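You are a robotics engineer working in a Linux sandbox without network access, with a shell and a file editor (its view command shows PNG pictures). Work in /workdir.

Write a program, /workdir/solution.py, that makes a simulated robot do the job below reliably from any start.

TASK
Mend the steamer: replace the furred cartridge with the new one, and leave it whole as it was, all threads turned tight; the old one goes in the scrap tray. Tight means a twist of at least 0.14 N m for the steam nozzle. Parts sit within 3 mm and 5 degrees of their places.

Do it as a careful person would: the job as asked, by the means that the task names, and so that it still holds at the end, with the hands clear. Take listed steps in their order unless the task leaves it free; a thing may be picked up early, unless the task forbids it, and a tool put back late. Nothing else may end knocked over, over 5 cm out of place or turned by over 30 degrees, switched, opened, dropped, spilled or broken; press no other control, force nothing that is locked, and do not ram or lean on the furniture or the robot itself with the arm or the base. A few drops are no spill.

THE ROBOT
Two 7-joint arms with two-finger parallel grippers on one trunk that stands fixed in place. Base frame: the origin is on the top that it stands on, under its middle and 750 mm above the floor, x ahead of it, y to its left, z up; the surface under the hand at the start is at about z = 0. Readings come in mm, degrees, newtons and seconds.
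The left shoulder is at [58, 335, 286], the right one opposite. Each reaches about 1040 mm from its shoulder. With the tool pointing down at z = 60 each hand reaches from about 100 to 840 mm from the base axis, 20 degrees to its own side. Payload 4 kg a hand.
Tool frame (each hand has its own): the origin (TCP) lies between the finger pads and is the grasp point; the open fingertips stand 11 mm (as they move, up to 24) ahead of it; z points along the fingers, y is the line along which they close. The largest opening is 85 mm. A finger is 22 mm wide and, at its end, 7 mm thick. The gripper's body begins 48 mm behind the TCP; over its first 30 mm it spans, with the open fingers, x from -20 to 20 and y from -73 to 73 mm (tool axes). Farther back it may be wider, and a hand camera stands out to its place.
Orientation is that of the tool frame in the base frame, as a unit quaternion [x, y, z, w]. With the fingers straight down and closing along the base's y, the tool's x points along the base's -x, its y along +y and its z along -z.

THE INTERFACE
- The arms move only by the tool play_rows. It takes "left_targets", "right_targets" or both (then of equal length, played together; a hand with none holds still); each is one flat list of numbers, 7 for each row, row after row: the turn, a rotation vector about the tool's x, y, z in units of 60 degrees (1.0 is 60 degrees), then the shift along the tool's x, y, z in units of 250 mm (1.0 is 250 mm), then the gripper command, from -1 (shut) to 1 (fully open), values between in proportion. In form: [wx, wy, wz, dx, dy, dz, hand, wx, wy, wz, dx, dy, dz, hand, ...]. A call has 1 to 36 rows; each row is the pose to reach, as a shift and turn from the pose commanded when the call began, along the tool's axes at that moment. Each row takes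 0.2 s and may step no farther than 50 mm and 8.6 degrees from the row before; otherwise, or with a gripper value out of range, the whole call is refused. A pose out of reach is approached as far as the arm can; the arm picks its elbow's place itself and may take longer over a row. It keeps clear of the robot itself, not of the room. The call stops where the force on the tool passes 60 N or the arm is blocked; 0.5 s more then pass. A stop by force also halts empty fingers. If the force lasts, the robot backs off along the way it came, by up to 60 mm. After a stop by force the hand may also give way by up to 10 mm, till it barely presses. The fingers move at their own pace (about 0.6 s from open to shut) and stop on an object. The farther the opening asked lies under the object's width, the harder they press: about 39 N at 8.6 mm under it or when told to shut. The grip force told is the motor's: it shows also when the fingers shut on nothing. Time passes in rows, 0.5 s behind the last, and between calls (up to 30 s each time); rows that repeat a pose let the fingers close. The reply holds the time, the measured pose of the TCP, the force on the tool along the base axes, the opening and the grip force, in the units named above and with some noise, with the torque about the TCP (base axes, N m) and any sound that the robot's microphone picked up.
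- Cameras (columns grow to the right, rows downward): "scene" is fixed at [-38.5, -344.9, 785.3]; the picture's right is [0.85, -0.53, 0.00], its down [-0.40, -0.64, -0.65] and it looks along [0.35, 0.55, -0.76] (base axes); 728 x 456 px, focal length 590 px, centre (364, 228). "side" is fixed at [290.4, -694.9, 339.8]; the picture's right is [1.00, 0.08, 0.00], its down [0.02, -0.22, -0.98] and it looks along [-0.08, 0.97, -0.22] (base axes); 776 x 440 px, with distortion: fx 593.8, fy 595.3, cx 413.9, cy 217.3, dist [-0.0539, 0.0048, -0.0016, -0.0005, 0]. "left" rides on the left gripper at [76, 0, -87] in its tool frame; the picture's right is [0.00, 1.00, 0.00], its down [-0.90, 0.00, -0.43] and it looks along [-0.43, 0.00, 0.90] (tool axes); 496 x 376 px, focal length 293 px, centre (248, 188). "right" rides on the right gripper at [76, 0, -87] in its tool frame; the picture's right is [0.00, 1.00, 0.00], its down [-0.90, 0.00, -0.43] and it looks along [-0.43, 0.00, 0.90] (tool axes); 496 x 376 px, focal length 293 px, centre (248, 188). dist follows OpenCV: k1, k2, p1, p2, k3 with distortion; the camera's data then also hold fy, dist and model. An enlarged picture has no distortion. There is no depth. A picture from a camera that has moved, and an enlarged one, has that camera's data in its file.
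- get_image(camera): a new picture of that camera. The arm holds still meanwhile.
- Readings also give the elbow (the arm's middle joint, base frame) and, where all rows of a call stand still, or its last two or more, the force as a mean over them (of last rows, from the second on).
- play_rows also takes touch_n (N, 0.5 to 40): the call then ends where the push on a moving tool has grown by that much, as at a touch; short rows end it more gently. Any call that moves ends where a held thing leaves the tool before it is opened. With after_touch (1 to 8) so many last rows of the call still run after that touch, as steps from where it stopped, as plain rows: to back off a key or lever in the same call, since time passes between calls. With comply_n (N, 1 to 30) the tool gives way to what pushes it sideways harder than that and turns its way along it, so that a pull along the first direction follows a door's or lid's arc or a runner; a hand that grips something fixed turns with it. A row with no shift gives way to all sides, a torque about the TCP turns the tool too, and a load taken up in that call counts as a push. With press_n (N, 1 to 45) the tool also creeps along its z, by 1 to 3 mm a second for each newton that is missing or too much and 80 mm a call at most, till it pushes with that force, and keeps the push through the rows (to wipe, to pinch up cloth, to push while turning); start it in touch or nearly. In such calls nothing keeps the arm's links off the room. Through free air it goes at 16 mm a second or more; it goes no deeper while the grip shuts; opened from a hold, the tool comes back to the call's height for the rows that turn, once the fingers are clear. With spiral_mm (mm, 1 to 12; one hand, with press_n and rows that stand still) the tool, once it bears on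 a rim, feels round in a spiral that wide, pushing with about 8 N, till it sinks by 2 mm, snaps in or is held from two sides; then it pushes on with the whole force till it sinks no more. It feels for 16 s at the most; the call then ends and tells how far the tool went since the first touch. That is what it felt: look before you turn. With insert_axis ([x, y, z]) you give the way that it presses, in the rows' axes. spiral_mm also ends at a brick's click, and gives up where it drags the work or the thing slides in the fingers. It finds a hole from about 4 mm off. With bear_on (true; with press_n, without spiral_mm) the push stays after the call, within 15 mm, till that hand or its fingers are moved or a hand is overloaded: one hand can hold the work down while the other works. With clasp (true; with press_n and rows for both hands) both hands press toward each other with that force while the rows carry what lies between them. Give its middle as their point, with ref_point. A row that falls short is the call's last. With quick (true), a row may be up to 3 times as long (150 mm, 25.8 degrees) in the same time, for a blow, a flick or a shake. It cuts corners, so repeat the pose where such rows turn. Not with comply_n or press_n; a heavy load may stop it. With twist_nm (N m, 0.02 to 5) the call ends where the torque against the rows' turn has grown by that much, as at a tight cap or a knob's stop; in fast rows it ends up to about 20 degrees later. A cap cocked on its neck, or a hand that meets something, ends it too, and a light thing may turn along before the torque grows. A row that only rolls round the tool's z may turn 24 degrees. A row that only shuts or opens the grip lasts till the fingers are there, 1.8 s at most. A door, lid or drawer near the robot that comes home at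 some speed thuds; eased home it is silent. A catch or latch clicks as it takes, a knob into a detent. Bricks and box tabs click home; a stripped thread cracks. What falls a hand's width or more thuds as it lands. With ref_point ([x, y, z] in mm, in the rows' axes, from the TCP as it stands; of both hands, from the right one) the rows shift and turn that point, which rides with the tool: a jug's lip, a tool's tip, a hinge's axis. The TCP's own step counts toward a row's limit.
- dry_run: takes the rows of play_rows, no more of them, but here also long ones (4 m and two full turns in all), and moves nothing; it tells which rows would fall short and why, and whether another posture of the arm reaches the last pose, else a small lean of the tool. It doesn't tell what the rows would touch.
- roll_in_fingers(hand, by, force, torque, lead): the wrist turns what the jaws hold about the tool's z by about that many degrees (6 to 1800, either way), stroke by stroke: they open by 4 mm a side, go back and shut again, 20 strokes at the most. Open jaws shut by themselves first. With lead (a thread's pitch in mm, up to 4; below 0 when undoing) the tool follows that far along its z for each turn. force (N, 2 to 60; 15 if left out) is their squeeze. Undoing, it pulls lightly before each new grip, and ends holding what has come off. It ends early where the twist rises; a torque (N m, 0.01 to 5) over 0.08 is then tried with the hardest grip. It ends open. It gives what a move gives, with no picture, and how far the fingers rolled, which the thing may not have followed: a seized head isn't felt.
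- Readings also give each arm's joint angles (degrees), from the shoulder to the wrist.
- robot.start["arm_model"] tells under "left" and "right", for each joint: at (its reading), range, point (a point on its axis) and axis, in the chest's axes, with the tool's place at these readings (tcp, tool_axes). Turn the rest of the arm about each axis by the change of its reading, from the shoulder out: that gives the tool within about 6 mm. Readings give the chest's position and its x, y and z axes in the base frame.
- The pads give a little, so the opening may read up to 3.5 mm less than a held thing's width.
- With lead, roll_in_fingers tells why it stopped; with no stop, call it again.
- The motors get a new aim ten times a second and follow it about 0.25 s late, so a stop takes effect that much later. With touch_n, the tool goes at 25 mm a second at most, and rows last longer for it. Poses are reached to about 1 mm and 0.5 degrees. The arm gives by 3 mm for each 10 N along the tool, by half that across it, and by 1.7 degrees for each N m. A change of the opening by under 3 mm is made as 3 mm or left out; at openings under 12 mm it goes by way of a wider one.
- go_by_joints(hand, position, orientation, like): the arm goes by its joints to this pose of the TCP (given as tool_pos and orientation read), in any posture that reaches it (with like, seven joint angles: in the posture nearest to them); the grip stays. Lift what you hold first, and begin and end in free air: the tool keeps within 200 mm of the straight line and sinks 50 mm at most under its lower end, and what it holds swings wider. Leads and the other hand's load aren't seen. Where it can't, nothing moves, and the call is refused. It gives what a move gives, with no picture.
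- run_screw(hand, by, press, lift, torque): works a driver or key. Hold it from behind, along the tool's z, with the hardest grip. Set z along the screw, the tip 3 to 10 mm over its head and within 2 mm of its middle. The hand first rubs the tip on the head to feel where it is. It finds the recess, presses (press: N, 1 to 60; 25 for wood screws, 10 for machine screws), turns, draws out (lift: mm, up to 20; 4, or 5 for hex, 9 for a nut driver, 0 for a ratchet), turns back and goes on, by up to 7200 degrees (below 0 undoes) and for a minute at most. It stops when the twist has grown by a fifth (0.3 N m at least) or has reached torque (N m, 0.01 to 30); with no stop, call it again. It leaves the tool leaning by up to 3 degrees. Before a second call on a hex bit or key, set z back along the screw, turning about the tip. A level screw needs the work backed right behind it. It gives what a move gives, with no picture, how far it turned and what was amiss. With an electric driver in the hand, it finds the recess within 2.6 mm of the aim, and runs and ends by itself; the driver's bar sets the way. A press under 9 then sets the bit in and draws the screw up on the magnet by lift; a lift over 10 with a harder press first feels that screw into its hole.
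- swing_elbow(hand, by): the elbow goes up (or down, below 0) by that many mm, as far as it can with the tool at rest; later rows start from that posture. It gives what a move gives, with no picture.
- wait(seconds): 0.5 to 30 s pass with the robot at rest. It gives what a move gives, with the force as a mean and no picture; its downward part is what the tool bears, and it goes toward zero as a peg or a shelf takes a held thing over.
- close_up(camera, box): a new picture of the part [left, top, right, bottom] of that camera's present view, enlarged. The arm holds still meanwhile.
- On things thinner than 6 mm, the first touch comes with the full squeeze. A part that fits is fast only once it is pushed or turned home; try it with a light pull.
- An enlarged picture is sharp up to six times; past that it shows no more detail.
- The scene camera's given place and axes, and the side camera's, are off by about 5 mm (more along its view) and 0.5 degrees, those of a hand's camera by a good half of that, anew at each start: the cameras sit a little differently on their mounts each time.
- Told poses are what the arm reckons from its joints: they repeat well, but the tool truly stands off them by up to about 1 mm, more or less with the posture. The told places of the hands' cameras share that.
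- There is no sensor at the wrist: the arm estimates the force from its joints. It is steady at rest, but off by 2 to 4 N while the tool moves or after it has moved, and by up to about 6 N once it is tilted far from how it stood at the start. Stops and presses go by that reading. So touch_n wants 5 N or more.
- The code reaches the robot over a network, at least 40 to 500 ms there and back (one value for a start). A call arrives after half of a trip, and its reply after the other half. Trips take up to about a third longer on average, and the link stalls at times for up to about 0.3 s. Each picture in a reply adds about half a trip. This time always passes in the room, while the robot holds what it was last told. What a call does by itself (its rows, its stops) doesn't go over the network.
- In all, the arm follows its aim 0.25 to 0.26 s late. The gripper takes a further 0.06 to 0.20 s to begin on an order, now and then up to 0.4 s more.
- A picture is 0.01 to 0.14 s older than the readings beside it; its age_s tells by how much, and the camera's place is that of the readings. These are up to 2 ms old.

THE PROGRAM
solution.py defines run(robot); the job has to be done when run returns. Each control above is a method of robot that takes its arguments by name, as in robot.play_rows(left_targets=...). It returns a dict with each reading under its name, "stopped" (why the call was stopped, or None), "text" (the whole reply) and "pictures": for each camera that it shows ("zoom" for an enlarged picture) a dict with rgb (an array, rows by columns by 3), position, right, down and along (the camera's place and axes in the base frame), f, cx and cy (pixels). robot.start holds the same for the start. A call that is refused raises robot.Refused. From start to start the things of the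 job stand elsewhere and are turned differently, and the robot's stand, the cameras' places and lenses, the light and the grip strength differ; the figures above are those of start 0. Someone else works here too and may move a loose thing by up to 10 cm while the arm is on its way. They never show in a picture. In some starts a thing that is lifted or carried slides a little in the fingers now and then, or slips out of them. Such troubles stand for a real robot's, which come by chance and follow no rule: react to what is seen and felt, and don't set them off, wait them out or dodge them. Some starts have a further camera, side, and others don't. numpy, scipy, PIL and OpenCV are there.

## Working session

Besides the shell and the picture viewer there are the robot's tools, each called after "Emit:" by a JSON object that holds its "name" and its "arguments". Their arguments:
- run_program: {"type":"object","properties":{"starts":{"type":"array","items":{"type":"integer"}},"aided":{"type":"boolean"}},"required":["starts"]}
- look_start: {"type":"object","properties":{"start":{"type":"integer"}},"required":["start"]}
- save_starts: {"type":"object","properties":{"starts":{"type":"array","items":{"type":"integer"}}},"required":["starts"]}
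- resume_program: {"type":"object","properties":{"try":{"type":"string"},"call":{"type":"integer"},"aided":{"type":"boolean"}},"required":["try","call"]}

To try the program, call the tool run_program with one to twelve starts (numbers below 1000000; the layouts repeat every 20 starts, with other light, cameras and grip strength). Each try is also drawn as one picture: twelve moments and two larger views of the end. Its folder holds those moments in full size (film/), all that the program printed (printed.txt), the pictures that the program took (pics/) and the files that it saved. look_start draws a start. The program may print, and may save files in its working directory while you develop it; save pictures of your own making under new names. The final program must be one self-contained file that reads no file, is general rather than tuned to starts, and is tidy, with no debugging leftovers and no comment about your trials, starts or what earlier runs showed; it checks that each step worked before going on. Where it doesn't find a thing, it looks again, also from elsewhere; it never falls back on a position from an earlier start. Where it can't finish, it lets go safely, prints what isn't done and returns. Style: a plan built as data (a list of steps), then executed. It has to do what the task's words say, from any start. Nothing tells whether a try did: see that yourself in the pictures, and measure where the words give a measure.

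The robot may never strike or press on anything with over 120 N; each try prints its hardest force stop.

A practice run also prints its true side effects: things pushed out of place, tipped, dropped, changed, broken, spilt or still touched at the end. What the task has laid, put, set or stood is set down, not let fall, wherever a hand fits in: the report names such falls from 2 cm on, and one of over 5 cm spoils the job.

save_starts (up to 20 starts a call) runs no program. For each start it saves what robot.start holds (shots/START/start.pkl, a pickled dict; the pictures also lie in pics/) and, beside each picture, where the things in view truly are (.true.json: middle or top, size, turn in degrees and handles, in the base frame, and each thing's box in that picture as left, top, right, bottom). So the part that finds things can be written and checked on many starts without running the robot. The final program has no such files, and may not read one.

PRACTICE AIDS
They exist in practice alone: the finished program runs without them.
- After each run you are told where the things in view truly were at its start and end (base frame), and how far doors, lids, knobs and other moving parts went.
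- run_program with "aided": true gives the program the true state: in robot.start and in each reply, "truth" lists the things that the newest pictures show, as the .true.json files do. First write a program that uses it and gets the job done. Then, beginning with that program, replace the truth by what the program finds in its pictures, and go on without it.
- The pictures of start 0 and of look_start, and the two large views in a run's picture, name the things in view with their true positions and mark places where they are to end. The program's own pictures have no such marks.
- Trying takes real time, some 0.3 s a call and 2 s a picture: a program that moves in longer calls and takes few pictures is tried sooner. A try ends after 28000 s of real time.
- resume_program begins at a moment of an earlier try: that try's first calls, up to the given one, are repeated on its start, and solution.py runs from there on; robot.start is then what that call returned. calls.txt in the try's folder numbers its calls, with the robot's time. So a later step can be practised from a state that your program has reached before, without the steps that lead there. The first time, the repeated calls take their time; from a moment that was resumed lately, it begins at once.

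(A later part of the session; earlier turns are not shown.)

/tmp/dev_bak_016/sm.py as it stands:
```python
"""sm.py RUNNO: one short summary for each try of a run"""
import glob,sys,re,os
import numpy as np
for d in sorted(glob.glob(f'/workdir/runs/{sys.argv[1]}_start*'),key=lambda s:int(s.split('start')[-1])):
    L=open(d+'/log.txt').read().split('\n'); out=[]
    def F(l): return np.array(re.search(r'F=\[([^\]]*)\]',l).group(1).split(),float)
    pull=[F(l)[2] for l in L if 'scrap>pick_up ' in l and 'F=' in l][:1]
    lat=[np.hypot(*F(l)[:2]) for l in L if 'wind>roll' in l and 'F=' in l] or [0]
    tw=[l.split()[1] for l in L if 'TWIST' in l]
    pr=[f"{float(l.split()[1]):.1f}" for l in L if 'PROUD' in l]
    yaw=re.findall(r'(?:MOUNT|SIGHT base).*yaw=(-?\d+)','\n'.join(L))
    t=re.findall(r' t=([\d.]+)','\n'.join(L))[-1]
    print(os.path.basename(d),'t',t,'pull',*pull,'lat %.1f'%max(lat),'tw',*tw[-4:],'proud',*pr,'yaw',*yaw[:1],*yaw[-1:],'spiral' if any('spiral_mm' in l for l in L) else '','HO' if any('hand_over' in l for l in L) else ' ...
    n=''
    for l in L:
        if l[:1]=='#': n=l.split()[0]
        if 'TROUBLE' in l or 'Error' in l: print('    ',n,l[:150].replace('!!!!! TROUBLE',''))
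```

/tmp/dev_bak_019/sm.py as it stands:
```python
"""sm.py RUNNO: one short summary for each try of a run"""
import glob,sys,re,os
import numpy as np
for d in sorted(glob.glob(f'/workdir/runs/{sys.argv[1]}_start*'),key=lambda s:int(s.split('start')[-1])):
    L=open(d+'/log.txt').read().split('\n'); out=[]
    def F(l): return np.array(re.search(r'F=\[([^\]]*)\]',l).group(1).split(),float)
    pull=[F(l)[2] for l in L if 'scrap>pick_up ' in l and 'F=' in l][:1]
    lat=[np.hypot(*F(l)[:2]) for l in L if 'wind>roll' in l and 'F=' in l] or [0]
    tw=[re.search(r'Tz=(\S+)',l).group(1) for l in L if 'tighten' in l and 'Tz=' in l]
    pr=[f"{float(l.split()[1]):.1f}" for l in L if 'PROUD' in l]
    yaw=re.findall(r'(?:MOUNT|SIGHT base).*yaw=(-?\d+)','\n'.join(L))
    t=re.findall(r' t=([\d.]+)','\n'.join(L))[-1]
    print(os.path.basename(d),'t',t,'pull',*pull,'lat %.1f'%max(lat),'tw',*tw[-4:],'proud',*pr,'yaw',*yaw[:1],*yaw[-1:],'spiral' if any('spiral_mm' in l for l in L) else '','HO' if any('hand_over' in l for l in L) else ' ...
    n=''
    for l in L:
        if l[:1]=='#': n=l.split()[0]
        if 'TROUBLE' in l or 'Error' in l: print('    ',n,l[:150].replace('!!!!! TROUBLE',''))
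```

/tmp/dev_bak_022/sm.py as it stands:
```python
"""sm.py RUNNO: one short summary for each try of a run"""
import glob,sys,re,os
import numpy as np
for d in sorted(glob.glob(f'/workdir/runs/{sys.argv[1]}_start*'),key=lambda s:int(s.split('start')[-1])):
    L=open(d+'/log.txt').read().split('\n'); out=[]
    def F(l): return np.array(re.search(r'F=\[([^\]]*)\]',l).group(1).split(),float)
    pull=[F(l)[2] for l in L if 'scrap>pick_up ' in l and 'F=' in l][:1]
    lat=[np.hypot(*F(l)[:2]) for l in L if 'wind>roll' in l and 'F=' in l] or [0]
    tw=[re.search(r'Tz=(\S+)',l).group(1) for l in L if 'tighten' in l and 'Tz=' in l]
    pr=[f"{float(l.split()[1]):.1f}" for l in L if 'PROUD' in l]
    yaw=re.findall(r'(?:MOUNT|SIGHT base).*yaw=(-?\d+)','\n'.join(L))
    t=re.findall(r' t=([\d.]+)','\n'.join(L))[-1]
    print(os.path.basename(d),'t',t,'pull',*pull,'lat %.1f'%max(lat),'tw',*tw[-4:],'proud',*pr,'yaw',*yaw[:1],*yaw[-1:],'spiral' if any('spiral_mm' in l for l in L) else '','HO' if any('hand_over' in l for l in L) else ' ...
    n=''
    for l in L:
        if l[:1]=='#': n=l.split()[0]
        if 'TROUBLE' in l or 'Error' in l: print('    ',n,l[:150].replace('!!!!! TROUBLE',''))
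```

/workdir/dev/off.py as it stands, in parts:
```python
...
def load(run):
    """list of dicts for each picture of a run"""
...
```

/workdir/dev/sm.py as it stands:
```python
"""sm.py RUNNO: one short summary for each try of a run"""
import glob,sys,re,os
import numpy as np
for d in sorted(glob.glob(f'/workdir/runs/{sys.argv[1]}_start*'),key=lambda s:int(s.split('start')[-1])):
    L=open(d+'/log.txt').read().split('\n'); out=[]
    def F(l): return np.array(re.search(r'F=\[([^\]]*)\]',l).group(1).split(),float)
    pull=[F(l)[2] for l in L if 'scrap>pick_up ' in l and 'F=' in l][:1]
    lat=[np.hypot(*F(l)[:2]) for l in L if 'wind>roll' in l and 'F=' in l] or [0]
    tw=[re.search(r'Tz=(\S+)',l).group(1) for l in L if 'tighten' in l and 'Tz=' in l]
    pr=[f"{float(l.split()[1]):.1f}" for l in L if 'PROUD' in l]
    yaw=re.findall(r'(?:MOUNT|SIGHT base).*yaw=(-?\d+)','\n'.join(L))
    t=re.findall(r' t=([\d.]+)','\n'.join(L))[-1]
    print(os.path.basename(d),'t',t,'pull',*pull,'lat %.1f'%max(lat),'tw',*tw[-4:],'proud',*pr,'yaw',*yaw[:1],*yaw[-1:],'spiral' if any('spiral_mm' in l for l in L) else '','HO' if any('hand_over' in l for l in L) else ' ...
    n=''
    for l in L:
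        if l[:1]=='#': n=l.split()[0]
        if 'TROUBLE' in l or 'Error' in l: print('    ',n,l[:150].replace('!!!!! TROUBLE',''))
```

Emit:
{"name": "run_program", "arguments": {"starts": [80,82,84,87,88,91,93,97], "aided": true}}

```text
start 80: the program ran to its end; ended at 987 s after 639 calls; force stops 0; side effects: new cartridge was dropped, not set down; old cartridge was dropped, not set down; picture: runs/036_start80/film.png
truly, at the start (base frame, mm): cap steamer middle [276.0, -85.0, 36.0], turned -104.0 degrees; new cartridge middle [242.0, 186.0, 43.0], turned -163.0 degrees; steam dome middle [276.0, -85.0, 105.0], turned -104.0 degrees; scrap tray top [364.0, 285.0, 4.0], turned -85.0 degrees; cap steamer leaflet middle [553.0, 41.0, 133.0], turned -94.0 degrees; scrap tray middle [364.0, 285.0, 15.0], turned -85.0 degrees; cartridge board middle [204.0, 167.0, 12.0], turned -118.0 degrees; box lid middle [263.0, 508.0, 100.0], turned -88.0 degrees
truly, at the end (base frame, mm): cap steamer middle [276.0, -85.0, 36.0], turned -104.0 degrees; new cartridge middle [277.0, -84.0, 62.0], turned 148.0 degrees; steam dome middle [276.0, -85.0, 105.0], turned -103.0 degrees; furred cartridge middle [366.0, 285.0, 39.0], turned -144.0 degrees; scrap tray top [364.0, 285.0, 4.0], turned -85.0 degrees; box lid middle [263.0, 508.0, 100.0], turned -88.0 degrees; lid of the empty box middle [495.0, -665.0, 100.0], turned -92.0 degrees; baseball cap middle [294.0, 505.0, 74.0], its own corners [[165.0, 584.0, 38.0], [165.0, 441.0, 27.0], [373.0, 430.0, 60.0], [370.0, 566.0, 82.0]], 71% lying open; storage box middle [263.0, 508.0, 50.0], turned -88.0 degrees; baseball cap middle [272.0, 514.0, 49.0], its own corners [[123.0, 580.0,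 15.0], [133.0, 430.0, 13.0], [343.0, 438.0, 15.0], [400.0, 607.0, 62.0]], 68% lying open; lint roller roll middle [222.0, -607.0, 26.0], turned to 0.0 degrees (shut 0.0, open 360.0); baseball cap middle [269.0, 514.0, 46.0], its own corners [[133.0, 586.0, 6.0], [139.0, 432.0, 6.0], [347.0, 453.0, 14.0], [348.0, 589.0, 16.0]], 70% lying open; lint roller middle [215.0, -658.0, 26.0], turned 82.0 degrees; empty storage box middle [495.0, -665.0, 50.0], turned -92.0 degrees; sponge middle [390.0, -485.0, 16.0]; cap brush middle [209.0, -428.0, 16.0], turned -62.0 degrees
truly, parts that move: lint roller roll turns from 0 (shut) to 360 (open) degrees: 0 at the start, 0 to 0 on the way, 0 at the end; spray bottle trigger turns from 0 (shut) to 20 (open) degrees: -0 at the start, -0 to -0 on the way, -0 at the end
set the nozzle aside: the nozzle has slipped out of the fingers
toss: the left arm was stopped: stopped in row 7 (left hand): the held thing left the tool; the commanded pose is now the measured one
toss: the old cartridge has slipped out of the fingers
The steamer is mended.

start 82: the program ran to its end; ended at 830 s after 531 calls; force stops 0; side effects: old cartridge on the floor; picture: runs/036_start82/film.png
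truly, at the start (base frame, mm): cap steamer middle [261.0, -8.0, 36.0], turned -38.0 degrees; new cartridge middle [243.0, 222.0, 43.0], turned -104.0 degrees; steam dome middle [261.0, -8.0, 105.0], turned -38.0 degrees; scrap tray top [360.0, 241.0, 4.0], turned -88.0 degrees; box lid middle [263.0, 508.0, 100.0], turned -88.0 degrees; cap steamer leaflet middle [562.0, 100.0, 133.0], turned -87.0 degrees; scrap tray middle [360.0, 241.0, 15.0], turned -88.0 degrees; baseball cap middle [294.0, 505.0, 74.0], its own corners [[165.0, 584.0, 38.0], [165.0, 441.0, 27.0], [373.0, 430.0, 60.0], [370.0, 566.0, 82.0]], 71% lying open; cartridge board middle [243.0, 222.0, 12.0], turned -104.0 degrees; storage box middle [263.0, 508.0, 50.0], turned -88.0 degrees; baseball cap middle [272.0, 514.0, 49.0], its own corners [[123.0, 580.0, 15.0], [133.0, 430.0, 13.0], [343.0, 438.0, 15.0], [400.0, 607.0, 62.0]], 68% lying open; spray bottle trigger middle [587.0, -451.0, 225.0], turned to -0.0 degrees (shut 0.0, open 20.0)
truly, at the end (base frame, mm): cap steamer middle [261.0, -8.0, 36.0], turned -38.0 degrees; new cartridge middle [238.0, 197.0, 17.0], turned 12.0 degrees; steam nozzle middle [426.0, 141.0, 26.0], turned -42.0 degrees; steam dome middle [400.0, -200.0, 53.0], turned -38.0 degrees; scrap tray top [360.0, 241.0, 4.0], turned -88.0 degrees; box lid middle [263.0, 508.0, 100.0], turned -88.0 degrees; lid of the empty box middle [495.0, -665.0, 100.0], turned -92.0 degrees; baseball cap middle [294.0, 505.0, 74.0], its own corners [[165.0, 584.0, 38.0], [165.0, 441.0, 27.0], [373.0, 430.0, 60.0], [370.0, 566.0, 82.0]], 71% lying open; spray bottle trigger middle [587.0, -451.0, 225.0], turned to -0.0 degrees (shut 0.0, open 20.0); storage box middle [263.0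, 508.0, 50.0], turned -88.0 degrees; lint roller roll middle [222.0, -607.0, 26.0], turned to 0.0 degrees (shut 0.0, open 360.0); baseball cap middle [272.0, 514.0, 49.0], its own corners [[123.0, 580.0, 15.0], [133.0, 430.0, 13.0], [343.0, 438.0, 15.0], [400.0, 607.0, 62.0]], 68% lying open; lint roller middle [215.0, -658.0, 26.0], turned 82.0 degrees; empty storage box middle [495.0, -665.0, 50.0], turned -92.0 degrees; sponge middle [390.0, -485.0, 16.0]; cap brush middle [209.0, -428.0, 16.0], turned -62.0 degrees
truly, parts that move: spray bottle trigger turns from 0 (shut) to 20 (open) degrees: -0 at the start, -0 to -0 on the way, -0 at the end; lint roller roll turns from 0 (shut) to 360 (open) degrees: 0 at the start, 0 to 0 on the way, 0 at the end
toss: the old cartridge is nowhere to be seen
toss: there is no way to take the old cartridge
toss: the old cartridge is nowhere to be seen
toss: the old cartridge is nowhere to be seen
toss: the old cartridge is nowhere to be seen
toss: the old cartridge is nowhere to be seen
toss: the old cartridge is nowhere to be seen
toss: the old cartridge is nowhere to be seen
toss: the old cartridge is nowhere to be seen
toss: the old cartridge is nowhere to be seen
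Not done: toss; toss; put the old cartridge in the scrap tray; push the new cartridge home; screw the nozzle on tight; press the dome on; see that the old cartridge is still in the tray; take the hands away

start 84: the program ran to its end; ended at 1562 s after 943 calls; force stops 0; side effects: steam nozzle was dropped, not set down; new cartridge was dropped, not set down; old cartridge was dropped, not set down; picture: runs/036_start84/film.png
truly, at the start (base frame, mm): cap steamer middle [313.0, -14.0, 36.0], turned -54.0 degrees; new cartridge middle [256.0, 245.0, 43.0], turned 20.0 degrees; steam dome middle [313.0, -14.0, 105.0], turned -54.0 degrees; scrap tray top [368.0, 268.0, 4.0], turned -85.0 degrees; cap steamer leaflet middle [569.0, 14.0, 133.0], turned -88.0 degrees; box lid middle [263.0, 508.0, 100.0], turned -88.0 degrees; scrap tray middle [368.0, 268.0, 15.0], turned -85.0 degrees; baseball cap middle [294.0, 505.0, 74.0], its own corners [[165.0, 584.0, 38.0], [165.0, 441.0, 27.0], [373.0, 430.0, 60.0], [370.0, 566.0, 82.0]], 71% lying open; storage box middle [263.0, 508.0, 50.0], turned -88.0 degrees; baseball cap middle [272.0, 514.0, 49.0], its own corners [[123.0, 580.0, 15.0], [133.0, 430.0, 13.0], [343.0, 438.0, 15.0], [400.0, 607.0, 62.0]], 68% lying open; baseball cap middle [269.0, 514.0, 46.0], its own corners [[133.0, 586.0, 6.0], [139.0, 432.0, 6.0], [347.0, 453.0, 14.0], [348.0, 589.0, 16.0]], 70% lying open; cartridge board middle [224.0, 216.0, 12.0], turned -93.0 degrees
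truly, at the end (base frame, mm): cap steamer middle [313.0, -14.0, 36.0], turned -54.0 degrees; new cartridge middle [313.0, -13.0, 62.0], turned -50.0 degrees; steam nozzle middle [216.0, 120.0, 26.0], turned -50.0 degrees; steam dome middle [330.0, -291.0, 53.0], turned -54.0 degrees; furred cartridge middle [402.0, 284.0, 39.0], turned 65.0 degrees; scrap tray top [400.0, 285.0, 4.0], turned -79.0 degrees; box lid middle [263.0, 508.0, 100.0], turned -88.0 degrees; lid of the empty box middle [495.0, -665.0, 100.0], turned -92.0 degrees; baseball cap middle [294.0, 505.0, 74.0], its own corners [[165.0, 584.0, 38.0], [165.0, 441.0, 27.0], [373.0, 430.0, 60.0], [370.0, 566.0, 82.0]], 71% lying open; storage box middle [263.0, 508.0, 50.0], turned -88.0 degrees; baseball cap middle [272.0, 514.0, 49.0], its own corners [[123.0, 580.0, 15.0], [133.0, 430.0, 13.0], [343.0, 438.0, 15.0], [400.0, 607.0, 62.0]], 68% lying open; lint roller roll middle [222.0, -607.0, 26.0], turned to 0.0 degrees (shut 0.0, open 360.0); baseball cap middle [269.0, 514.0, 46.0], its own corners [[133.0, 586.0, 6.0], [139.0, 432.0, 6.0], [347.0, 453.0, 14.0], [348.0, 589.0, 16.0]], 70% lying open; lint roller middle [215.0, -658.0, 26.0], turned 82.0 degrees; empty storage box middle [495.0, -665.0, 50.0], turned -92.0 degrees; sponge middle [390.0, -485.0, 16.0]
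truly, parts that move: lint roller roll turns from 0 (shut) to 360 (open) degrees: 0 at the start, 0 to 0 on the way, 0 at the end; spray bottle trigger turns from 0 (shut) to 20 (open) degrees: -0 at the start, -0 to -0 on the way, -0 at the end
toss: the new cartridge has slipped out of the fingers
toss: the old cartridge has slipped out of the fingers
toss: the old cartridge is not between the fingers
screw the nozzle on tight: the nozzle does not stay where it was seen
screw the nozzle on tight: the nozzle does not stay where it was seen
screw the nozzle on tight: the nozzle does not stay where it was seen
screw the nozzle on tight: the nozzle does not stay where it was seen
screw the nozzle on tight: the nozzle does not stay where it was seen
screw the nozzle on tight: the nozzle does not stay where it was seen
screw the nozzle on tight: the nozzle does not stay where it was seen
screw the nozzle on tight: the nozzle does not stay where it was seen
screw the nozzle on tight: the nozzle does not stay where it was seen
screw the nozzle on tight: the nozzle does not stay where it was seen
Not done: screw the nozzle on tight; press the dome on; see that the old cartridge is still in the tray; take the hands away

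start 87: the program ran to its end; ended at 1458 s after 687 calls; force stops 0; side effects: new cartridge was dropped, not set down; old cartridge was dropped, not set down; picture: runs/036_start87/film.png
truly, at the start (base frame, mm): cap steamer middle [295.0, -56.0, 36.0], turned -73.0 degrees; new cartridge middle [192.0, 238.0, 43.0], turned 153.0 degrees; steam dome middle [295.0, -56.0, 105.0], turned -73.0 degrees; scrap tray top [377.0, 274.0, 4.0], turned -96.0 degrees; scrap tray middle [377.0, 274.0, 15.0], turned -96.0 degrees; cap steamer leaflet middle [558.0, -30.0, 133.0], turned -96.0 degrees; cartridge board middle [231.0, 222.0, 12.0], turned -64.0 degrees; spray bottle trigger middle [587.0, -451.0, 225.0], turned to -0.0 degrees (shut 0.0, open 20.0); box lid middle [263.0, 508.0, 100.0], turned -88.0 degrees; baseball cap middle [294.0, 505.0, 74.0], its own corners [[165.0, 584.0, 38.0], [165.0, 441.0, 27.0], [373.0, 430.0, 60.0], [370.0, 566.0, 82.0]], 71% lying open; storage box middle [263.0, 508.0, 50.0], turned -88.0 degrees; baseball cap middle [272.0, 514.0, 49.0], its own corners [[123.0, 580.0, 15.0], [133.0, 430.0, 13.0], [343.0, 438.0, 15.0], [400.0, 607.0, 62.0]], 68% lying open; spray bottle middle [600.0, -485.0, 135.0], turned -70.0 degrees
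truly, at the end (base frame, mm): cap steamer middle [295.0, -56.0, 36.0], turned -73.0 degrees; new cartridge middle [296.0, -57.0, 62.0], turned -71.0 degrees; steam dome middle [295.0, -56.0, 105.0], turned -73.0 degrees; furred cartridge middle [382.0, 294.0, 39.0], turned -72.0 degrees; scrap tray top [380.0, 294.0, 4.0], turned -97.0 degrees; box lid middle [263.0, 508.0, 100.0], turned -88.0 degrees; lid of the empty box middle [495.0, -665.0, 100.0], turned -92.0 degrees; baseball cap middle [294.0, 505.0, 74.0], its own corners [[165.0, 584.0, 38.0], [165.0, 441.0, 27.0], [373.0, 430.0, 60.0], [370.0, 566.0, 82.0]], 71% lying open; spray bottle trigger middle [587.0, -451.0, 225.0], turned to -0.0 degrees (shut 0.0, open 20.0); storage box middle [263.0, 508.0, 50.0], turned -88.0 degrees; lint roller roll middle [222.0, -607.0, 26.0], turned to 0.0 degrees (shut 0.0, open 360.0); baseball cap middle [272.0, 514.0, 49.0], its own corners [[123.0, 580.0, 15.0], [133.0, 430.0, 13.0], [343.0, 438.0, 15.0], [400.0, 607.0, 62.0]], 68% lying open; lint roller middle [215.0, -658.0, 26.0], turned 82.0 degrees; empty storage box middle [495.0, -665.0, 50.0], turned -92.0 degrees; sponge middle [390.0, -485.0, 16.0]; cap brush middle [209.0, -428.0, 16.0], turned -62.0 degrees
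truly, parts that move: spray bottle trigger turns from 0 (shut) to 20 (open) degrees: -0 at the start, -0 to -0 on the way, -0 at the end; lint roller roll turns from 0 (shut) to 360 (open) degrees: 0 at the start, 0 to 0 on the way, 0 at the end
The steamer is mended.

start 88: the program ran to its end; ended at 1393 s after 731 calls; force stops 0; side effects: new cartridge was dropped, not set down; steam nozzle was dropped, not set down; old cartridge was dropped, not set down; picture: runs/036_start88/film.png
truly, at the start (base frame, mm): cap steamer middle [248.0, -69.0, 36.0], turned -127.0 degrees; new cartridge middle [299.0, 211.0, 33.0], turned -58.0 degrees; steam dome middle [248.0, -69.0, 105.0], turned -127.0 degrees; scrap tray top [370.0, 256.0, 4.0], turned -85.0 degrees; cap steamer leaflet middle [542.0, 85.0, 133.0], turned -91.0 degrees; scrap tray middle [370.0, 256.0, 15.0], turned -85.0 degrees; cartridge board middle [225.0, 198.0, 12.0], turned -92.0 degrees; box lid middle [263.0, 508.0, 100.0], turned -88.0 degrees; spray bottle middle [600.0, -485.0, 135.0], turned -70.0 degrees; baseball cap middle [294.0, 505.0, 74.0], its own corners [[165.0, 584.0, 38.0], [165.0, 441.0, 27.0], [373.0, 430.0, 60.0], [370.0, 566.0, 82.0]], 71% lying open; sponge middle [390.0, -485.0, 16.0]; storage box middle [263.0, 508.0, 50.0], turned -88.0 degrees; baseball cap middle [272.0, 514.0, 49.0], its own corners [[123.0, 580.0, 15.0], [133.0, 430.0, 13.0], [343.0, 438.0, 15.0], [400.0, 607.0, 62.0]], 68% lying open; cap brush middle [209.0, -428.0, 16.0], turned -62.0 degrees
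truly, at the end (base frame, mm): cap steamer middle [248.0, -69.0, 36.0], turned -127.0 degrees; new cartridge middle [247.0, -68.0, 62.0], turned 83.0 degrees; steam nozzle middle [248.0, -69.0, 86.0], turned -65.0 degrees; steam dome middle [248.0, -69.0, 105.0], turned -124.0 degrees; furred cartridge middle [382.0, 266.0, 39.0], turned -129.0 degrees; scrap tray top [383.0, 266.0, 4.0], turned -83.0 degrees; box lid middle [263.0, 508.0, 100.0], turned -88.0 degrees; lid of the empty box middle [495.0, -665.0, 100.0], turned -92.0 degrees; baseball cap middle [294.0, 505.0, 74.0], its own corners [[165.0, 584.0, 38.0], [165.0, 441.0, 27.0], [373.0, 430.0, 60.0], [370.0, 566.0, 82.0]], 71% lying open; storage box middle [263.0, 508.0, 50.0], turned -88.0 degrees; lint roller roll middle [222.0, -607.0, 26.0], turned to 0.0 degrees (shut 0.0, open 360.0); baseball cap middle [272.0, 514.0, 49.0], its own corners [[123.0, 580.0, 15.0], [133.0, 430.0, 13.0], [343.0, 438.0, 15.0], [400.0, 607.0, 62.0]], 68% lying open; lint roller middle [215.0, -658.0, 26.0], turned 82.0 degrees; empty storage box middle [495.0, -665.0, 50.0], turned -92.0 degrees; sponge middle [390.0, -485.0, 16.0]; cap brush middle [209.0, -428.0, 16.0], turned -62.0 degrees
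truly, parts that move: lint roller roll turns from 0 (shut) to 360 (open) degrees: 0 at the start, 0 to 0 on the way, 0 at the end; spray bottle trigger turns from 0 (shut) to 20 (open) degrees: -0 at the start, -0 to -0 on the way, -0 at the end
toss: the new cartridge has slipped out of the fingers
The steamer is mended.

start 91: the program ran to its end; ended at 655 s after 376 calls; force stops 0; side effects: new cartridge on the floor; picture: runs/036_start91/film.png
truly, at the start (base frame, mm): cap steamer middle [268.0, -17.0, 36.0], turned -86.0 degrees; new cartridge middle [247.0, 246.0, 43.0], turned -82.0 degrees; steam dome middle [268.0, -17.0, 105.0], turned -86.0 degrees; scrap tray top [377.0, 283.0, 4.0], turned -76.0 degrees; cap steamer leaflet middle [568.0, 9.0, 133.0], turned -92.0 degrees; scrap tray middle [377.0, 283.0, 15.0], turned -76.0 degrees; box lid middle [263.0, 508.0, 100.0], turned -88.0 degrees; cartridge board middle [247.0, 246.0, 12.0], turned -82.0 degrees; baseball cap middle [294.0, 505.0, 74.0], its own corners [[165.0, 584.0, 38.0], [165.0, 441.0, 27.0], [373.0, 430.0, 60.0], [370.0, 566.0, 82.0]], 71% lying open; storage box middle [263.0, 508.0, 50.0], turned -88.0 degrees; spray bottle middle [600.0, -485.0, 135.0], turned -70.0 degrees
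truly, at the end (base frame, mm): cap steamer middle [268.0, -17.0, 36.0], turned -86.0 degrees; new cartridge middle [-136.0, 236.0, -733.0], turned 93.0 degrees; steam nozzle middle [412.0, 41.0, 26.0], turned 42.0 degrees; steam dome middle [320.0, -250.0, 53.0], turned -86.0 degrees; furred cartridge middle [268.0, -17.0, 62.0], turned -86.0 degrees; scrap tray top [377.0, 283.0, 4.0], turned -76.0 degrees; box lid middle [263.0, 508.0, 100.0], turned -88.0 degrees; lid of the empty box middle [495.0, -665.0, 100.0], turned -92.0 degrees; baseball cap middle [294.0, 505.0, 74.0], its own corners [[165.0, 584.0, 38.0], [165.0, 441.0, 27.0], [373.0, 430.0, 60.0], [370.0, 566.0, 82.0]], 71% lying open; storage box middle [263.0, 508.0, 50.0], turned -88.0 degrees; lint roller roll middle [222.0, -607.0, 26.0], turned to 0.0 degrees (shut 0.0, open 360.0); baseball cap middle [272.0, 514.0, 49.0], its own corners [[123.0, 580.0, 15.0], [133.0, 430.0, 13.0], [343.0, 438.0, 15.0], [400.0, 607.0, 62.0]], 68% lying open; lint roller middle [215.0, -658.0, 26.0], turned 82.0 degrees; baseball cap middle [269.0, 514.0, 46.0], its own corners [[133.0, 586.0, 6.0], [139.0, 432.0, 6.0], [347.0, 453.0, 14.0], [348.0, 589.0, 16.0]], 70% lying open; empty storage box middle [495.0, -665.0, 50.0], turned -92.0 degrees; sponge middle [390.0, -485.0, 16.0]
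truly, parts that move: lint roller roll turns from 0 (shut) to 360 (open) degrees: 0 at the start, 0 to 0 on the way, 0 at the end
toss: the new cartridge is nowhere to be seen
toss: the new cartridge is nowhere to be seen
toss: the new cartridge is nowhere to be seen
toss: the new cartridge is nowhere to be seen
toss: the new cartridge is nowhere to be seen
toss: the new cartridge is nowhere to be seen
toss: the new cartridge is nowhere to be seen
toss: the new cartridge is nowhere to be seen
toss: the new cartridge is nowhere to be seen
toss: the new cartridge is nowhere to be seen
Not done: toss; toss; toss; toss; toss; put the old cartridge in the scrap tray; push the new cartridge home; screw the nozzle on tight; press the dome on; see that the old cartridge is still in the tray; take the hands away

start 93: the program ran to its end; ended at 1405 s after 717 calls; force stops 0; side effects: steam nozzle was dropped, not set down; new cartridge was dropped, not set down; picture: runs/036_start93/film.png
truly, at the start (base frame, mm): cap steamer middle [216.0, -55.0, 36.0], turned -101.0 degrees; new cartridge middle [201.0, 205.0, 43.0], turned 21.0 degrees; steam dome middle [216.0, -55.0, 105.0], turned -101.0 degrees; scrap tray top [358.0, 294.0, 4.0], turned -95.0 degrees; scrap tray middle [358.0, 294.0, 15.0], turned -95.0 degrees; cap steamer leaflet middle [550.0, 31.0, 133.0], turned -94.0 degrees; box lid middle [263.0, 508.0, 100.0], turned -88.0 degrees; spray bottle trigger middle [587.0, -451.0, 225.0], turned to -0.0 degrees (shut 0.0, open 20.0); cartridge board middle [234.0, 230.0, 12.0], turned -82.0 degrees; baseball cap middle [294.0, 505.0, 74.0], its own corners [[165.0, 584.0, 38.0], [165.0, 441.0, 27.0], [373.0, 430.0, 60.0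], [370.0, 566.0, 82.0]], 71% lying open; storage box middle [263.0, 508.0, 50.0], turned -88.0 degrees; baseball cap middle [272.0, 514.0, 49.0], its own corners [[123.0, 580.0, 15.0], [133.0, 430.0, 13.0], [343.0, 438.0, 15.0], [400.0, 607.0, 62.0]], 68% lying open
truly, at the end (base frame, mm): cap steamer middle [216.0, -54.0, 36.0], turned -101.0 degrees; new cartridge middle [216.0, -53.0, 62.0], turned -35.0 degrees; steam dome middle [216.0, -54.0, 105.0], turned -101.0 degrees; furred cartridge middle [359.0, 292.0, 39.0], turned -57.0 degrees; scrap tray top [358.0, 294.0, 4.0], turned -95.0 degrees; box lid middle [263.0, 508.0, 100.0], turned -88.0 degrees; lid of the empty box middle [495.0, -665.0, 100.0], turned -92.0 degrees; baseball cap middle [294.0, 505.0, 74.0], its own corners [[165.0, 584.0, 38.0], [165.0, 441.0, 27.0], [373.0, 430.0, 60.0], [370.0, 566.0, 82.0]], 71% lying open; spray bottle trigger middle [587.0, -451.0, 225.0], turned to -0.0 degrees (shut 0.0, open 20.0); storage box middle [263.0, 508.0, 50.0], turned -88.0 degrees; lint roller roll middle [222.0, -607.0, 26.0], turned to 0.0 degrees (shut 0.0, open 360.0); baseball cap middle [272.0, 514.0, 49.0], its own corners [[123.0, 580.0, 15.0], [133.0, 430.0, 13.0], [343.0, 438.0, 15.0], [400.0, 607.0, 62.0]], 68% lying open; lint roller middle [215.0, -658.0, 26.0], turned 82.0 degrees; empty storage box middle [495.0, -665.0, 50.0], turned -92.0 degrees; sponge middle [390.0, -485.0, 16.0]; cap brush middle [209.0, -428.0, 16.0], turned -62.0 degrees
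truly, parts that move: spray bottle trigger turns from 0 (shut) to 20 (open) degrees: -0 at the start, -0 to -0 on the way, -0 at the end; lint roller roll turns from 0 (shut) to 360 (open) degrees: 0 at the start, 0 to 0 on the way, 0 at the end
toss: the nozzle has been moved
The steamer is mended.

start 97: the program ran to its end; ended at 493 s after 312 calls; force stops 0; side effects: scrap tray was pushed out of place; scrap tray was dropped, not set down; new cartridge was dropped, not set down; picture: runs/036_start97/film.png
truly, at the start (base frame, mm): cap steamer middle [281.0, -44.0, 36.0], turned -149.0 degrees; new cartridge middle [264.0, 249.0, 43.0], turned -88.0 degrees; steam dome middle [281.0, -44.0, 105.0], turned -149.0 degrees; scrap tray top [370.0, 254.0, 4.0], turned -97.0 degrees; scrap tray middle [370.0, 254.0, 15.0], turned -97.0 degrees; cap steamer leaflet middle [547.0, 1.0, 133.0], turned -88.0 degrees; cartridge board middle [226.0, 229.0, 12.0], turned -107.0 degrees; box lid middle [263.0, 508.0, 100.0], turned -88.0 degrees; baseball cap middle [294.0, 505.0, 74.0], its own corners [[165.0, 584.0, 38.0], [165.0, 441.0, 27.0], [373.0, 430.0, 60.0], [370.0, 566.0, 82.0]], 71% lying open; storage box middle [263.0, 508.0, 50.0], turned -88.0 degrees; baseball cap middle [272.0, 514.0, 49.0], its own corners [[123.0, 580.0, 15.0], [133.0, 430.0, 13.0], [343.0, 438.0, 15.0], [400.0, 607.0, 62.0]], 68% lying open; baseball cap middle [269.0, 514.0, 46.0], its own corners [[133.0, 586.0, 6.0], [139.0, 432.0, 6.0], [347.0, 453.0, 14.0], [348.0, 589.0, 16.0]], 70% lying open; spray bottle middle [600.0, -485.0, 135.0], turned -70.0 degrees
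truly, at the end (base frame, mm): cap steamer middle [281.0, -43.0, 36.0], turned -149.0 degrees; new cartridge middle [346.0, -154.0, 17.0], turned 162.0 degrees; steam nozzle middle [317.0, 12.0, 86.0], turned -174.0 degrees; steam dome middle [315.0, -295.0, 53.0], turned -146.0 degrees; furred cartridge middle [281.0, -43.0, 62.0], turned -149.0 degrees; scrap tray top [435.0, -145.0, 31.0], turned -177.0 degrees; box lid middle [263.0, 508.0, 100.0], turned -88.0 degrees; lid of the empty box middle [495.0, -665.0, 100.0], turned -92.0 degrees; baseball cap middle [294.0, 505.0, 74.0], its own corners [[165.0, 584.0, 38.0], [165.0, 441.0, 27.0], [373.0, 430.0, 60.0], [370.0, 566.0, 82.0]], 71% lying open; storage box middle [263.0, 508.0, 50.0], turned -88.0 degrees; lint roller roll middle [222.0, -607.0, 26.0], turned to 0.0 degrees (shut 0.0, open 360.0); baseball cap middle [272.0, 514.0, 49.0], its own corners [[123.0, 580.0, 15.0], [133.0, 430.0, 13.0], [343.0, 438.0, 15.0], [400.0, 607.0, 62.0]], 68% lying open; lint roller middle [215.0, -658.0, 26.0], turned 82.0 degrees; baseball cap middle [269.0, 514.0, 46.0], its own corners [[133.0, 586.0, 6.0], [139.0, 432.0, 6.0], [347.0, 453.0, 14.0], [348.0, 589.0, 16.0]], 70% lying open; empty storage box middle [495.0, -665.0, 50.0], turned -92.0 degrees; sponge middle [390.0, -485.0, 16.0]
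truly, parts that move: lint roller roll turns from 0 (shut) to 360 (open) degrees: 0 at the start, 0 to 0 on the way, 0 at the end
toss: there is no way to take the new cartridge
toss: there is no way to take the new cartridge
toss: there is no way to take the new cartridge
toss: there is no way to take the new cartridge
toss: there is no way to take the new cartridge
toss: there is no way to take the new cartridge
toss: there is no way to take the new cartridge
toss: there is no way to take the new cartridge
toss: there is no way to take the new cartridge
toss: there is no way to take the new cartridge
Not done: toss; toss; toss; toss; toss; put the old cartridge in the scrap tray; push the new cartridge home; screw the nozzle on tight; press the dome on; see that the old cartridge is still in the tray; take the hands away
```

```bash
cd /workdir/dev; python3 sm.py 036 | cut -c1-130 | uniq -f1 -c | grep -c INJECT; grep -n "INJECT\|CHOICE take\|SIGHT new\|HOLD\|TROUBLE\|lift " ../runs/036_start97/log.txt | sed -n 8,42p | cut -c1-220
```

```text
60
136:   HOLD nozzle 1 0.94 [-0.03  0.2  35.  ] [ 0.  0. -1.] -> [-0.12  0.8  34.62] [ 0.01  0.   -1.  ] [281.71 -43.1  104.09] tilt=0.4 TRUE c=[281.0, -44.0, 105.0] tilt=0 yaw=-173.0
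142:   HOLD nozzle 1 0.99 [-0.12  0.8  34.62] [ 0.01  0.   -1.  ] -> [-0.26  0.88 34.16] [ 0.01  0.   -1.  ] [379.86  99.86 149.74] tilt=0.1 TRUE c=[380.0, 99.0, 150.0] tilt=0 yaw=-173.0
157:   SIGHT new cartridge True 1 0.92 0.92 [263.69 250.38  44.11] tilt=0.0 TRUE c=[264.0, 249.0, 43.0] tilt=0 yaw=-88.0
159:   CHOICE take the new cartridge right -14.0 [263.69 250.38  79.11] opening 56.0 tilt 0
162:   SIGHT new cartridge True 1 0.92 0.92 [264.07 250.26  44.38] tilt=0.0 TRUE c=[264.0, 249.0, 43.0] tilt=0 yaw=-88.0
166:   SIGHT new cartridge True 1 0.93 0.93 [264.24 250.07  43.7 ] tilt=0.0 TRUE c=[264.0, 249.0, 43.0] tilt=0 yaw=-88.0
168:#133 pick_up>lift r t=216.6 p=[264.1 250.1  95.2] e=[ 0.08 -0.19 -0.1 ] y=-109 l=[0.08 0.48] F=[ 0.1  0.2 -1.5] Tz=-0.19 w=33.9 q7=3  
169:#134 pick_up>lift r t=219.6 p=[264.1 249.9 139.9] e=[ 0.08 -0.39  0.6 ] y=-109 l=[0.08 0.48] F=[-0.7  0.  -2. ] Tz=-0.36 w=33.9 q7=2  
172:!!!!! TROUBLE INJECT new cartridge [274.  80.   5.]
180:   SIGHT new cartridge True 1 0.92 0.92 [232.72 124.87  18.  ] tilt=90.1 TRUE c=[233.0, 123.0, 17.0] tilt=90 yaw=-137.0
182:   CHOICE take the new cartridge right -11.3 [242.9  113.89  30.02] opening 56.0 tilt 0
186:   SIGHT new cartridge True 1 1.0 1.0 [232.56 124.49  17.86] tilt=86.1 TRUE c=[233.0, 123.0, 17.0] tilt=90 yaw=-137.0
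190:   SIGHT new cartridge True 1 0.97 0.97 [232.78 124.18  17.89] tilt=86.5 TRUE c=[233.0, 123.0, 17.0] tilt=90 yaw=-137.0
192:#151 pick_up>lift r t=243.7 p=[243.5 112.5  45.3] e=[ 0.14 -0.36  0.48] y=-47 l=[2.83 2.77] F=[-0.6  0.3 -3.1] Tz=-0.24 w=33.6 q7=62  
193:#152 pick_up>lift r t=246.5 p=[243.1 112.9  89.4] e=[-0.26  0.04  0.58] y=-47 l=[2.83 2.77] F=[ 2.4  1.2 -1.3] Tz=-0.25 w=33.6 q7=62  
196:   HOLD new cartridge 1 0.95 [-20.12  -0.18  12.1 ] [1.   0.   0.01] -> [-20.13   0.64  12.55] [ 1.   -0.    0.01] [233.14 124.53 142.8 ] tilt=86.6 TRUE c=[233.0, 124.0, 142.0] tilt=90 yaw=-136.0
203:   HOLD new cartridge 1 0.93 [-20.13   0.64  12.55] [ 1.   -0.    0.01] -> [-20.27   0.27  11.86] [ 1.   -0.    0.01] [380.13 129.35 216.72] tilt=45.4 TRUE c=[380.0, 130.0, 216.0] tilt=49 yaw=-148.0
212:!!!!! TROUBLE INJECT new cartridge [269. 175.   9.]
220:   SIGHT new cartridge True 1 0.92 0.92 [340.55 179.56  20.34] tilt=89.7 TRUE c=[339.0, 181.0, 17.0] tilt=90 yaw=83.0
222:   CHOICE take the new cartridge left 6.9 [325.56 181.31  32.25] opening 56.0 tilt 0
226:   SIGHT new cartridge True 1 0.91 0.91 [341.42 180.29  18.91] tilt=87.2 TRUE c=[339.0, 181.0, 17.0] tilt=90 yaw=83.0
230:   SIGHT new cartridge True 1 0.96 0.96 [341.57 180.65  19.1 ] tilt=88.1 TRUE c=[339.0, 181.0, 17.0] tilt=90 yaw=83.0
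232:#185 pick_up>lift l t=301.3 p=[325.6 181.7  46. ] e=[-0.35 -0.55 -0.15] y=173 l=[-0.39 -2.5 ] F=[ 1.6  1.2 -1.5] Tz=0.0 w=36.3 q7=-9  
233:#186 pick_up>lift l t=304.3 p=[325.7 182.3  90.6] e=[-0.25  0.05  0.45] y=173 l=[-0.39 -2.5 ] F=[ 0.7  1.  -1.7] Tz=-0.08 w=36.3 q7=-12  
236:   HOLD new cartridge 1 0.95 [-19.85  -0.01  11.55] [ 1.   -0.    0.01] -> [-19.84   1.07  12.3 ] [1.   0.   0.01] [341.15 178.93 141.22] tilt=88.2 TRUE c=[339.0, 179.0, 139.0] tilt=90 yaw=83.0
243:   HOLD new cartridge 2 0.92 [-19.84   1.07  12.3 ] [1.   0.   0.01] -> [-21.51   0.56  10.94] [1.   0.   0.05] [ 379.54 -128.24  215.67] tilt=47.7 TRUE c=[379.0, -129.0, 214.0] tilt=47 yaw=6.0
256:!!!!! TROUBLE INJECT new cartridge [273. 104.   6.]
263:   CHOICE take the nozzle right -14.0 [379.35  99.88  34.36] opening 76.5 tilt 0
273:#221 pick_up>lift r t=367.8 p=[379.9 100.3  49.7] e=[-0.28  0.15 -0.36] y=-126 l=[0.26 0.  ] F=[ 0.7  0.1 -0.8] Tz=-0.18 w=54.9 q7=-19  
274:#222 pick_up>lift r t=370.9 p=[379.9 100.5  94.6] e=[-0.28  0.35  0.54] y=-126 l=[0.26 0.  ] F=[ 0.  -0.6  0.4] Tz=-0.26 w=54.9 q7=-18  
277:!!!!! TROUBLE INJECT nozzle [339.  40.   0.]
285:   SIGHT new cartridge False 17 0.57 0.57 TRUE c=[346.0, -154.0, 17.0] tilt=90 yaw=162.0
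289:   SIGHT new cartridge False 37 0.79 0.79 TRUE c=[346.0, -154.0, 17.0] tilt=90 yaw=162.0
293:   SIGHT new cartridge True 31 0.74 0.74 [ 343.25 -147.12   25.6 ] tilt=94.2 TRUE c=[346.0, -154.0, 17.0] tilt=90 yaw=162.0
298:   SIGHT new cartridge True 31 0.79 0.82 [ 341.62 -156.37    6.84] tilt=87.1 TRUE c=[346.0, -154.0, 17.0] tilt=90 yaw=162.0
```

```bash
cd /workdir/dev; awk '/===== screw the nozzle/{n++} n==1' ../runs/036_start84/log.txt | grep "SIGHT\|CHOICE\|TROUBLE" | head -22 | cut -c1-200
```

```text
   SIGHT nozzle False 81 0.18 0.49 TRUE c=[216.0, 120.0, 26.0] tilt=162 yaw=-50.0
   SIGHT nozzle False 81 0.28 0.57 TRUE c=[216.0, 120.0, 26.0] tilt=162 yaw=-50.0
   SIGHT nozzle False 81 0.1 0.59 TRUE c=[216.0, 120.0, 26.0] tilt=162 yaw=-50.0
   SIGHT nozzle False 81 0.21 0.54 TRUE c=[216.0, 120.0, 26.0] tilt=162 yaw=-50.0
   SIGHT nozzle False 65 0.34 0.38 TRUE c=[216.0, 120.0, 26.0] tilt=162 yaw=-50.0
   SIGHT nozzle False 81 0.5 0.5 TRUE c=[216.0, 120.0, 26.0] tilt=162 yaw=-50.0
   SIGHT nozzle False 11 0.12 0.16 TRUE c=[216.0, 120.0, 26.0] tilt=162 yaw=-50.0
   SIGHT nozzle False 81 0.08 0.36 TRUE c=[216.0, 120.0, 26.0] tilt=162 yaw=-50.0
   SIGHT nozzle True 1 0.86 0.86 [216.88 120.42  29.84] tilt=163.4 TRUE c=[216.0, 120.0, 26.0] tilt=162 yaw=-50.0
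   CHOICE take the nozzle right -9.1 [214.78 111.97  54.95] opening 76.5 tilt 31
   SIGHT nozzle True 1 0.84 0.84 [210.2  116.79  24.01] tilt=180.0 TRUE c=[216.0, 120.0, 26.0] tilt=162 yaw=-50.0
   CHOICE take the nozzle right -9.2 [214.8  112.93  49.9 ] opening 76.5 tilt 30
   SIGHT nozzle True 1 0.91 0.91 [216.21 119.89  27.12] tilt=163.3 TRUE c=[216.0, 120.0, 26.0] tilt=162 yaw=-50.0
   CHOICE take the nozzle right -9.1 [214.32 111.35  52.22] opening 76.5 tilt 31
   SIGHT nozzle True 1 0.89 0.89 [210.26 117.    23.86] tilt=180.0 TRUE c=[216.0, 120.0, 26.0] tilt=162 yaw=-50.0
   CHOICE take the nozzle right -9.2 [214.85 113.14  49.75] opening 76.5 tilt 30
   SIGHT nozzle True 1 0.91 0.91 [216.35 120.03  27.12] tilt=163.3 TRUE c=[216.0, 120.0, 26.0] tilt=162 yaw=-50.0
   CHOICE take the nozzle right -9.1 [214.43 111.5   52.22] opening 76.5 tilt 31
   SIGHT nozzle True 1 0.83 0.83 [210.13 116.84  24.05] tilt=180.0 TRUE c=[216.0, 120.0, 26.0] tilt=162 yaw=-50.0
!!!!! TROUBLE the nozzle does not stay where it was seen
```

```bash
cd /workdir/dev; cat > t64.py <<'E'
import pickle,sys,glob,numpy as np
from collections import Counter
W=Counter()
for d in sorted(glob.glob('/workdir/runs/0[23]*_start*')):
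    try: start,rec=pickle.load(open(d+'/rec.pkl','rb'))
    except Exception: continue
    last={}
    for i,(c,kw,r,w) in enumerate(rec):
        if c=='play_rows' and 'shut_on' in w:
            h='left' if 'left_targets' in kw else 'right'; W[round(r[h+'_grip_width']*2)/2]+=1
        if d.split('/')[-1][:3] in sys.argv[1:]:
            for t in r.get('truth') or []:
                if t['name'] in('scrap tray','cartridge board','cap steamer','cap steamer leaflet','storage box') and 'centre' in t:
                    p=np.array(t['centre'][:2])
                    if t['name'] in last and np.linalg.norm(p-last[t['name']])>4: print(d[-11:],i,t['name'],p-last[t['name']],c,w[-50:])
                    last[t['name']]=p
print(sorted(W.items()))
E
python3 t64.py 036; grep -n "width\|grip_at" p3_find.py | head; sed -n '/^DOME = /,/^CARTRIDGES/p' p3_find.py
```

```text
036_start80 179 cartridge board [-4.  5.] play_rows 
036_start82 190 cartridge board [ 8. 72.] play_rows 
036_start84 131 scrap tray [31.  2.] play_rows pick_up>lift>rise
036_start84 254 scrap tray [4. 2.] play_rows 
036_start84 435 cartridge board [-9.  5.] play_rows 
036_start84 511 scrap tray [-3. 13.] play_rows 
036_start87 147 cartridge board [-6. -8.] play_rows pick_up>grasp>shut_on>grip
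036_start87 224 scrap tray [2. 8.] play_rows 
036_start87 264 cartridge board [ 1. 11.] play_rows 
036_start87 358 scrap tray [ 1. 12.] play_rows 
036_start88 154 scrap tray [14.  5.] play_rows 
036_start88 183 cap steamer leaflet [4. 1.] play_rows pick_up>set_down>lower_onto>travel>feel
036_start88 184 cap steamer leaflet [8. 2.] play_rows pick_up>set_down>lower_onto>feel
036_start88 310 cartridge board [-4. 10.] play_rows 
036_start88 377 scrap tray [-1.  5.] play_rows 
036_start88 615 cap steamer leaflet [5. 0.] play_rows screw_on>put_on>over_steamer>pick_up>grasp>feel
036_start93 360 cartridge board [-4.  1.] play_rows 
036_start93 448 cartridge board [10.  1.] play_rows pick_up>grasp>feel
036_start93 459 cartridge board [12.  2.] play_rows pick_up>grasp>shut_on>grip
036_start97 190 scrap tray [  85. -399.] play_rows pick_up>hand_over>travel
036_start97 193 scrap tray [1. 4.] play_rows pick_up>hand_over
036_start97 194 scrap tray [-2.  4.] play_rows pick_up>hand_over>feel
036_start97 200 scrap tray [-12. -12.] play_rows pick_up>hand_over>let_go>grip
036_start97 200 cap steamer leaflet [4. 1.] play_rows pick_up>hand_over>let_go>grip
[(0.0, 4), (26.0, 42), (26.5, 139), (30.5, 1), (33.0, 2), (33.5, 169), (34.0, 140), (35.0, 1), (36.5, 1), (54.0, 112), (54.5, 545), (55.0, 464), (55.5, 2), (70.0, 6), (70.5, 4), (71.0, 1)]
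7:    def __init__(self, name, shapes, profile, seat_z=0.0, grip_at=0.0, width=0.0,
15:        self.grip_at = grip_at      # the grasp point over its foot
16:        self.width = width          # between the fingers
35:            seat_z=52.0, grip_at=110.0, width=27.0, tilts=(22, 45))
37:              seat_z=PLATE_Z, grip_at=34.0, width=54.5, tilts=(90, 55, 20))
39:           seat_z=27.0, grip_at=70.0, width=34.0)
41:           CARTRIDGE_PROFILE, seat_z=27.0, grip_at=70.0, width=34.0)
DOME = Part("dome", [KNOB, DOME_HOLES], [(85.5, 0), (77, 41), (54, 70), (16, 86), (14, 106)],
            seat_z=52.0, grip_at=110.0, width=27.0, tilts=(22, 45))
NOZZLE = Part("nozzle", [NOZZLE_BODY, NOZZLE_TIP, NOZZLE_MOUTH], [(27.5, 0), (27.5, 43), (4, 51)],
              seat_z=PLATE_Z, grip_at=34.0, width=54.5, tilts=(90, 55, 20))
OLD = Part("old cartridge", [Solid("yellow", 0.04, CARTRIDGE_RINGS)], CARTRIDGE_PROFILE,
           seat_z=27.0, grip_at=70.0, width=34.0)
NEW = Part("new cartridge", [Shape("blue", 0.05, CARTRIDGE_RINGS, striped=(5, 32))],
           CARTRIDGE_PROFILE, seat_z=27.0, grip_at=70.0, width=34.0)
CARTRIDGES = (OLD, NEW)
```

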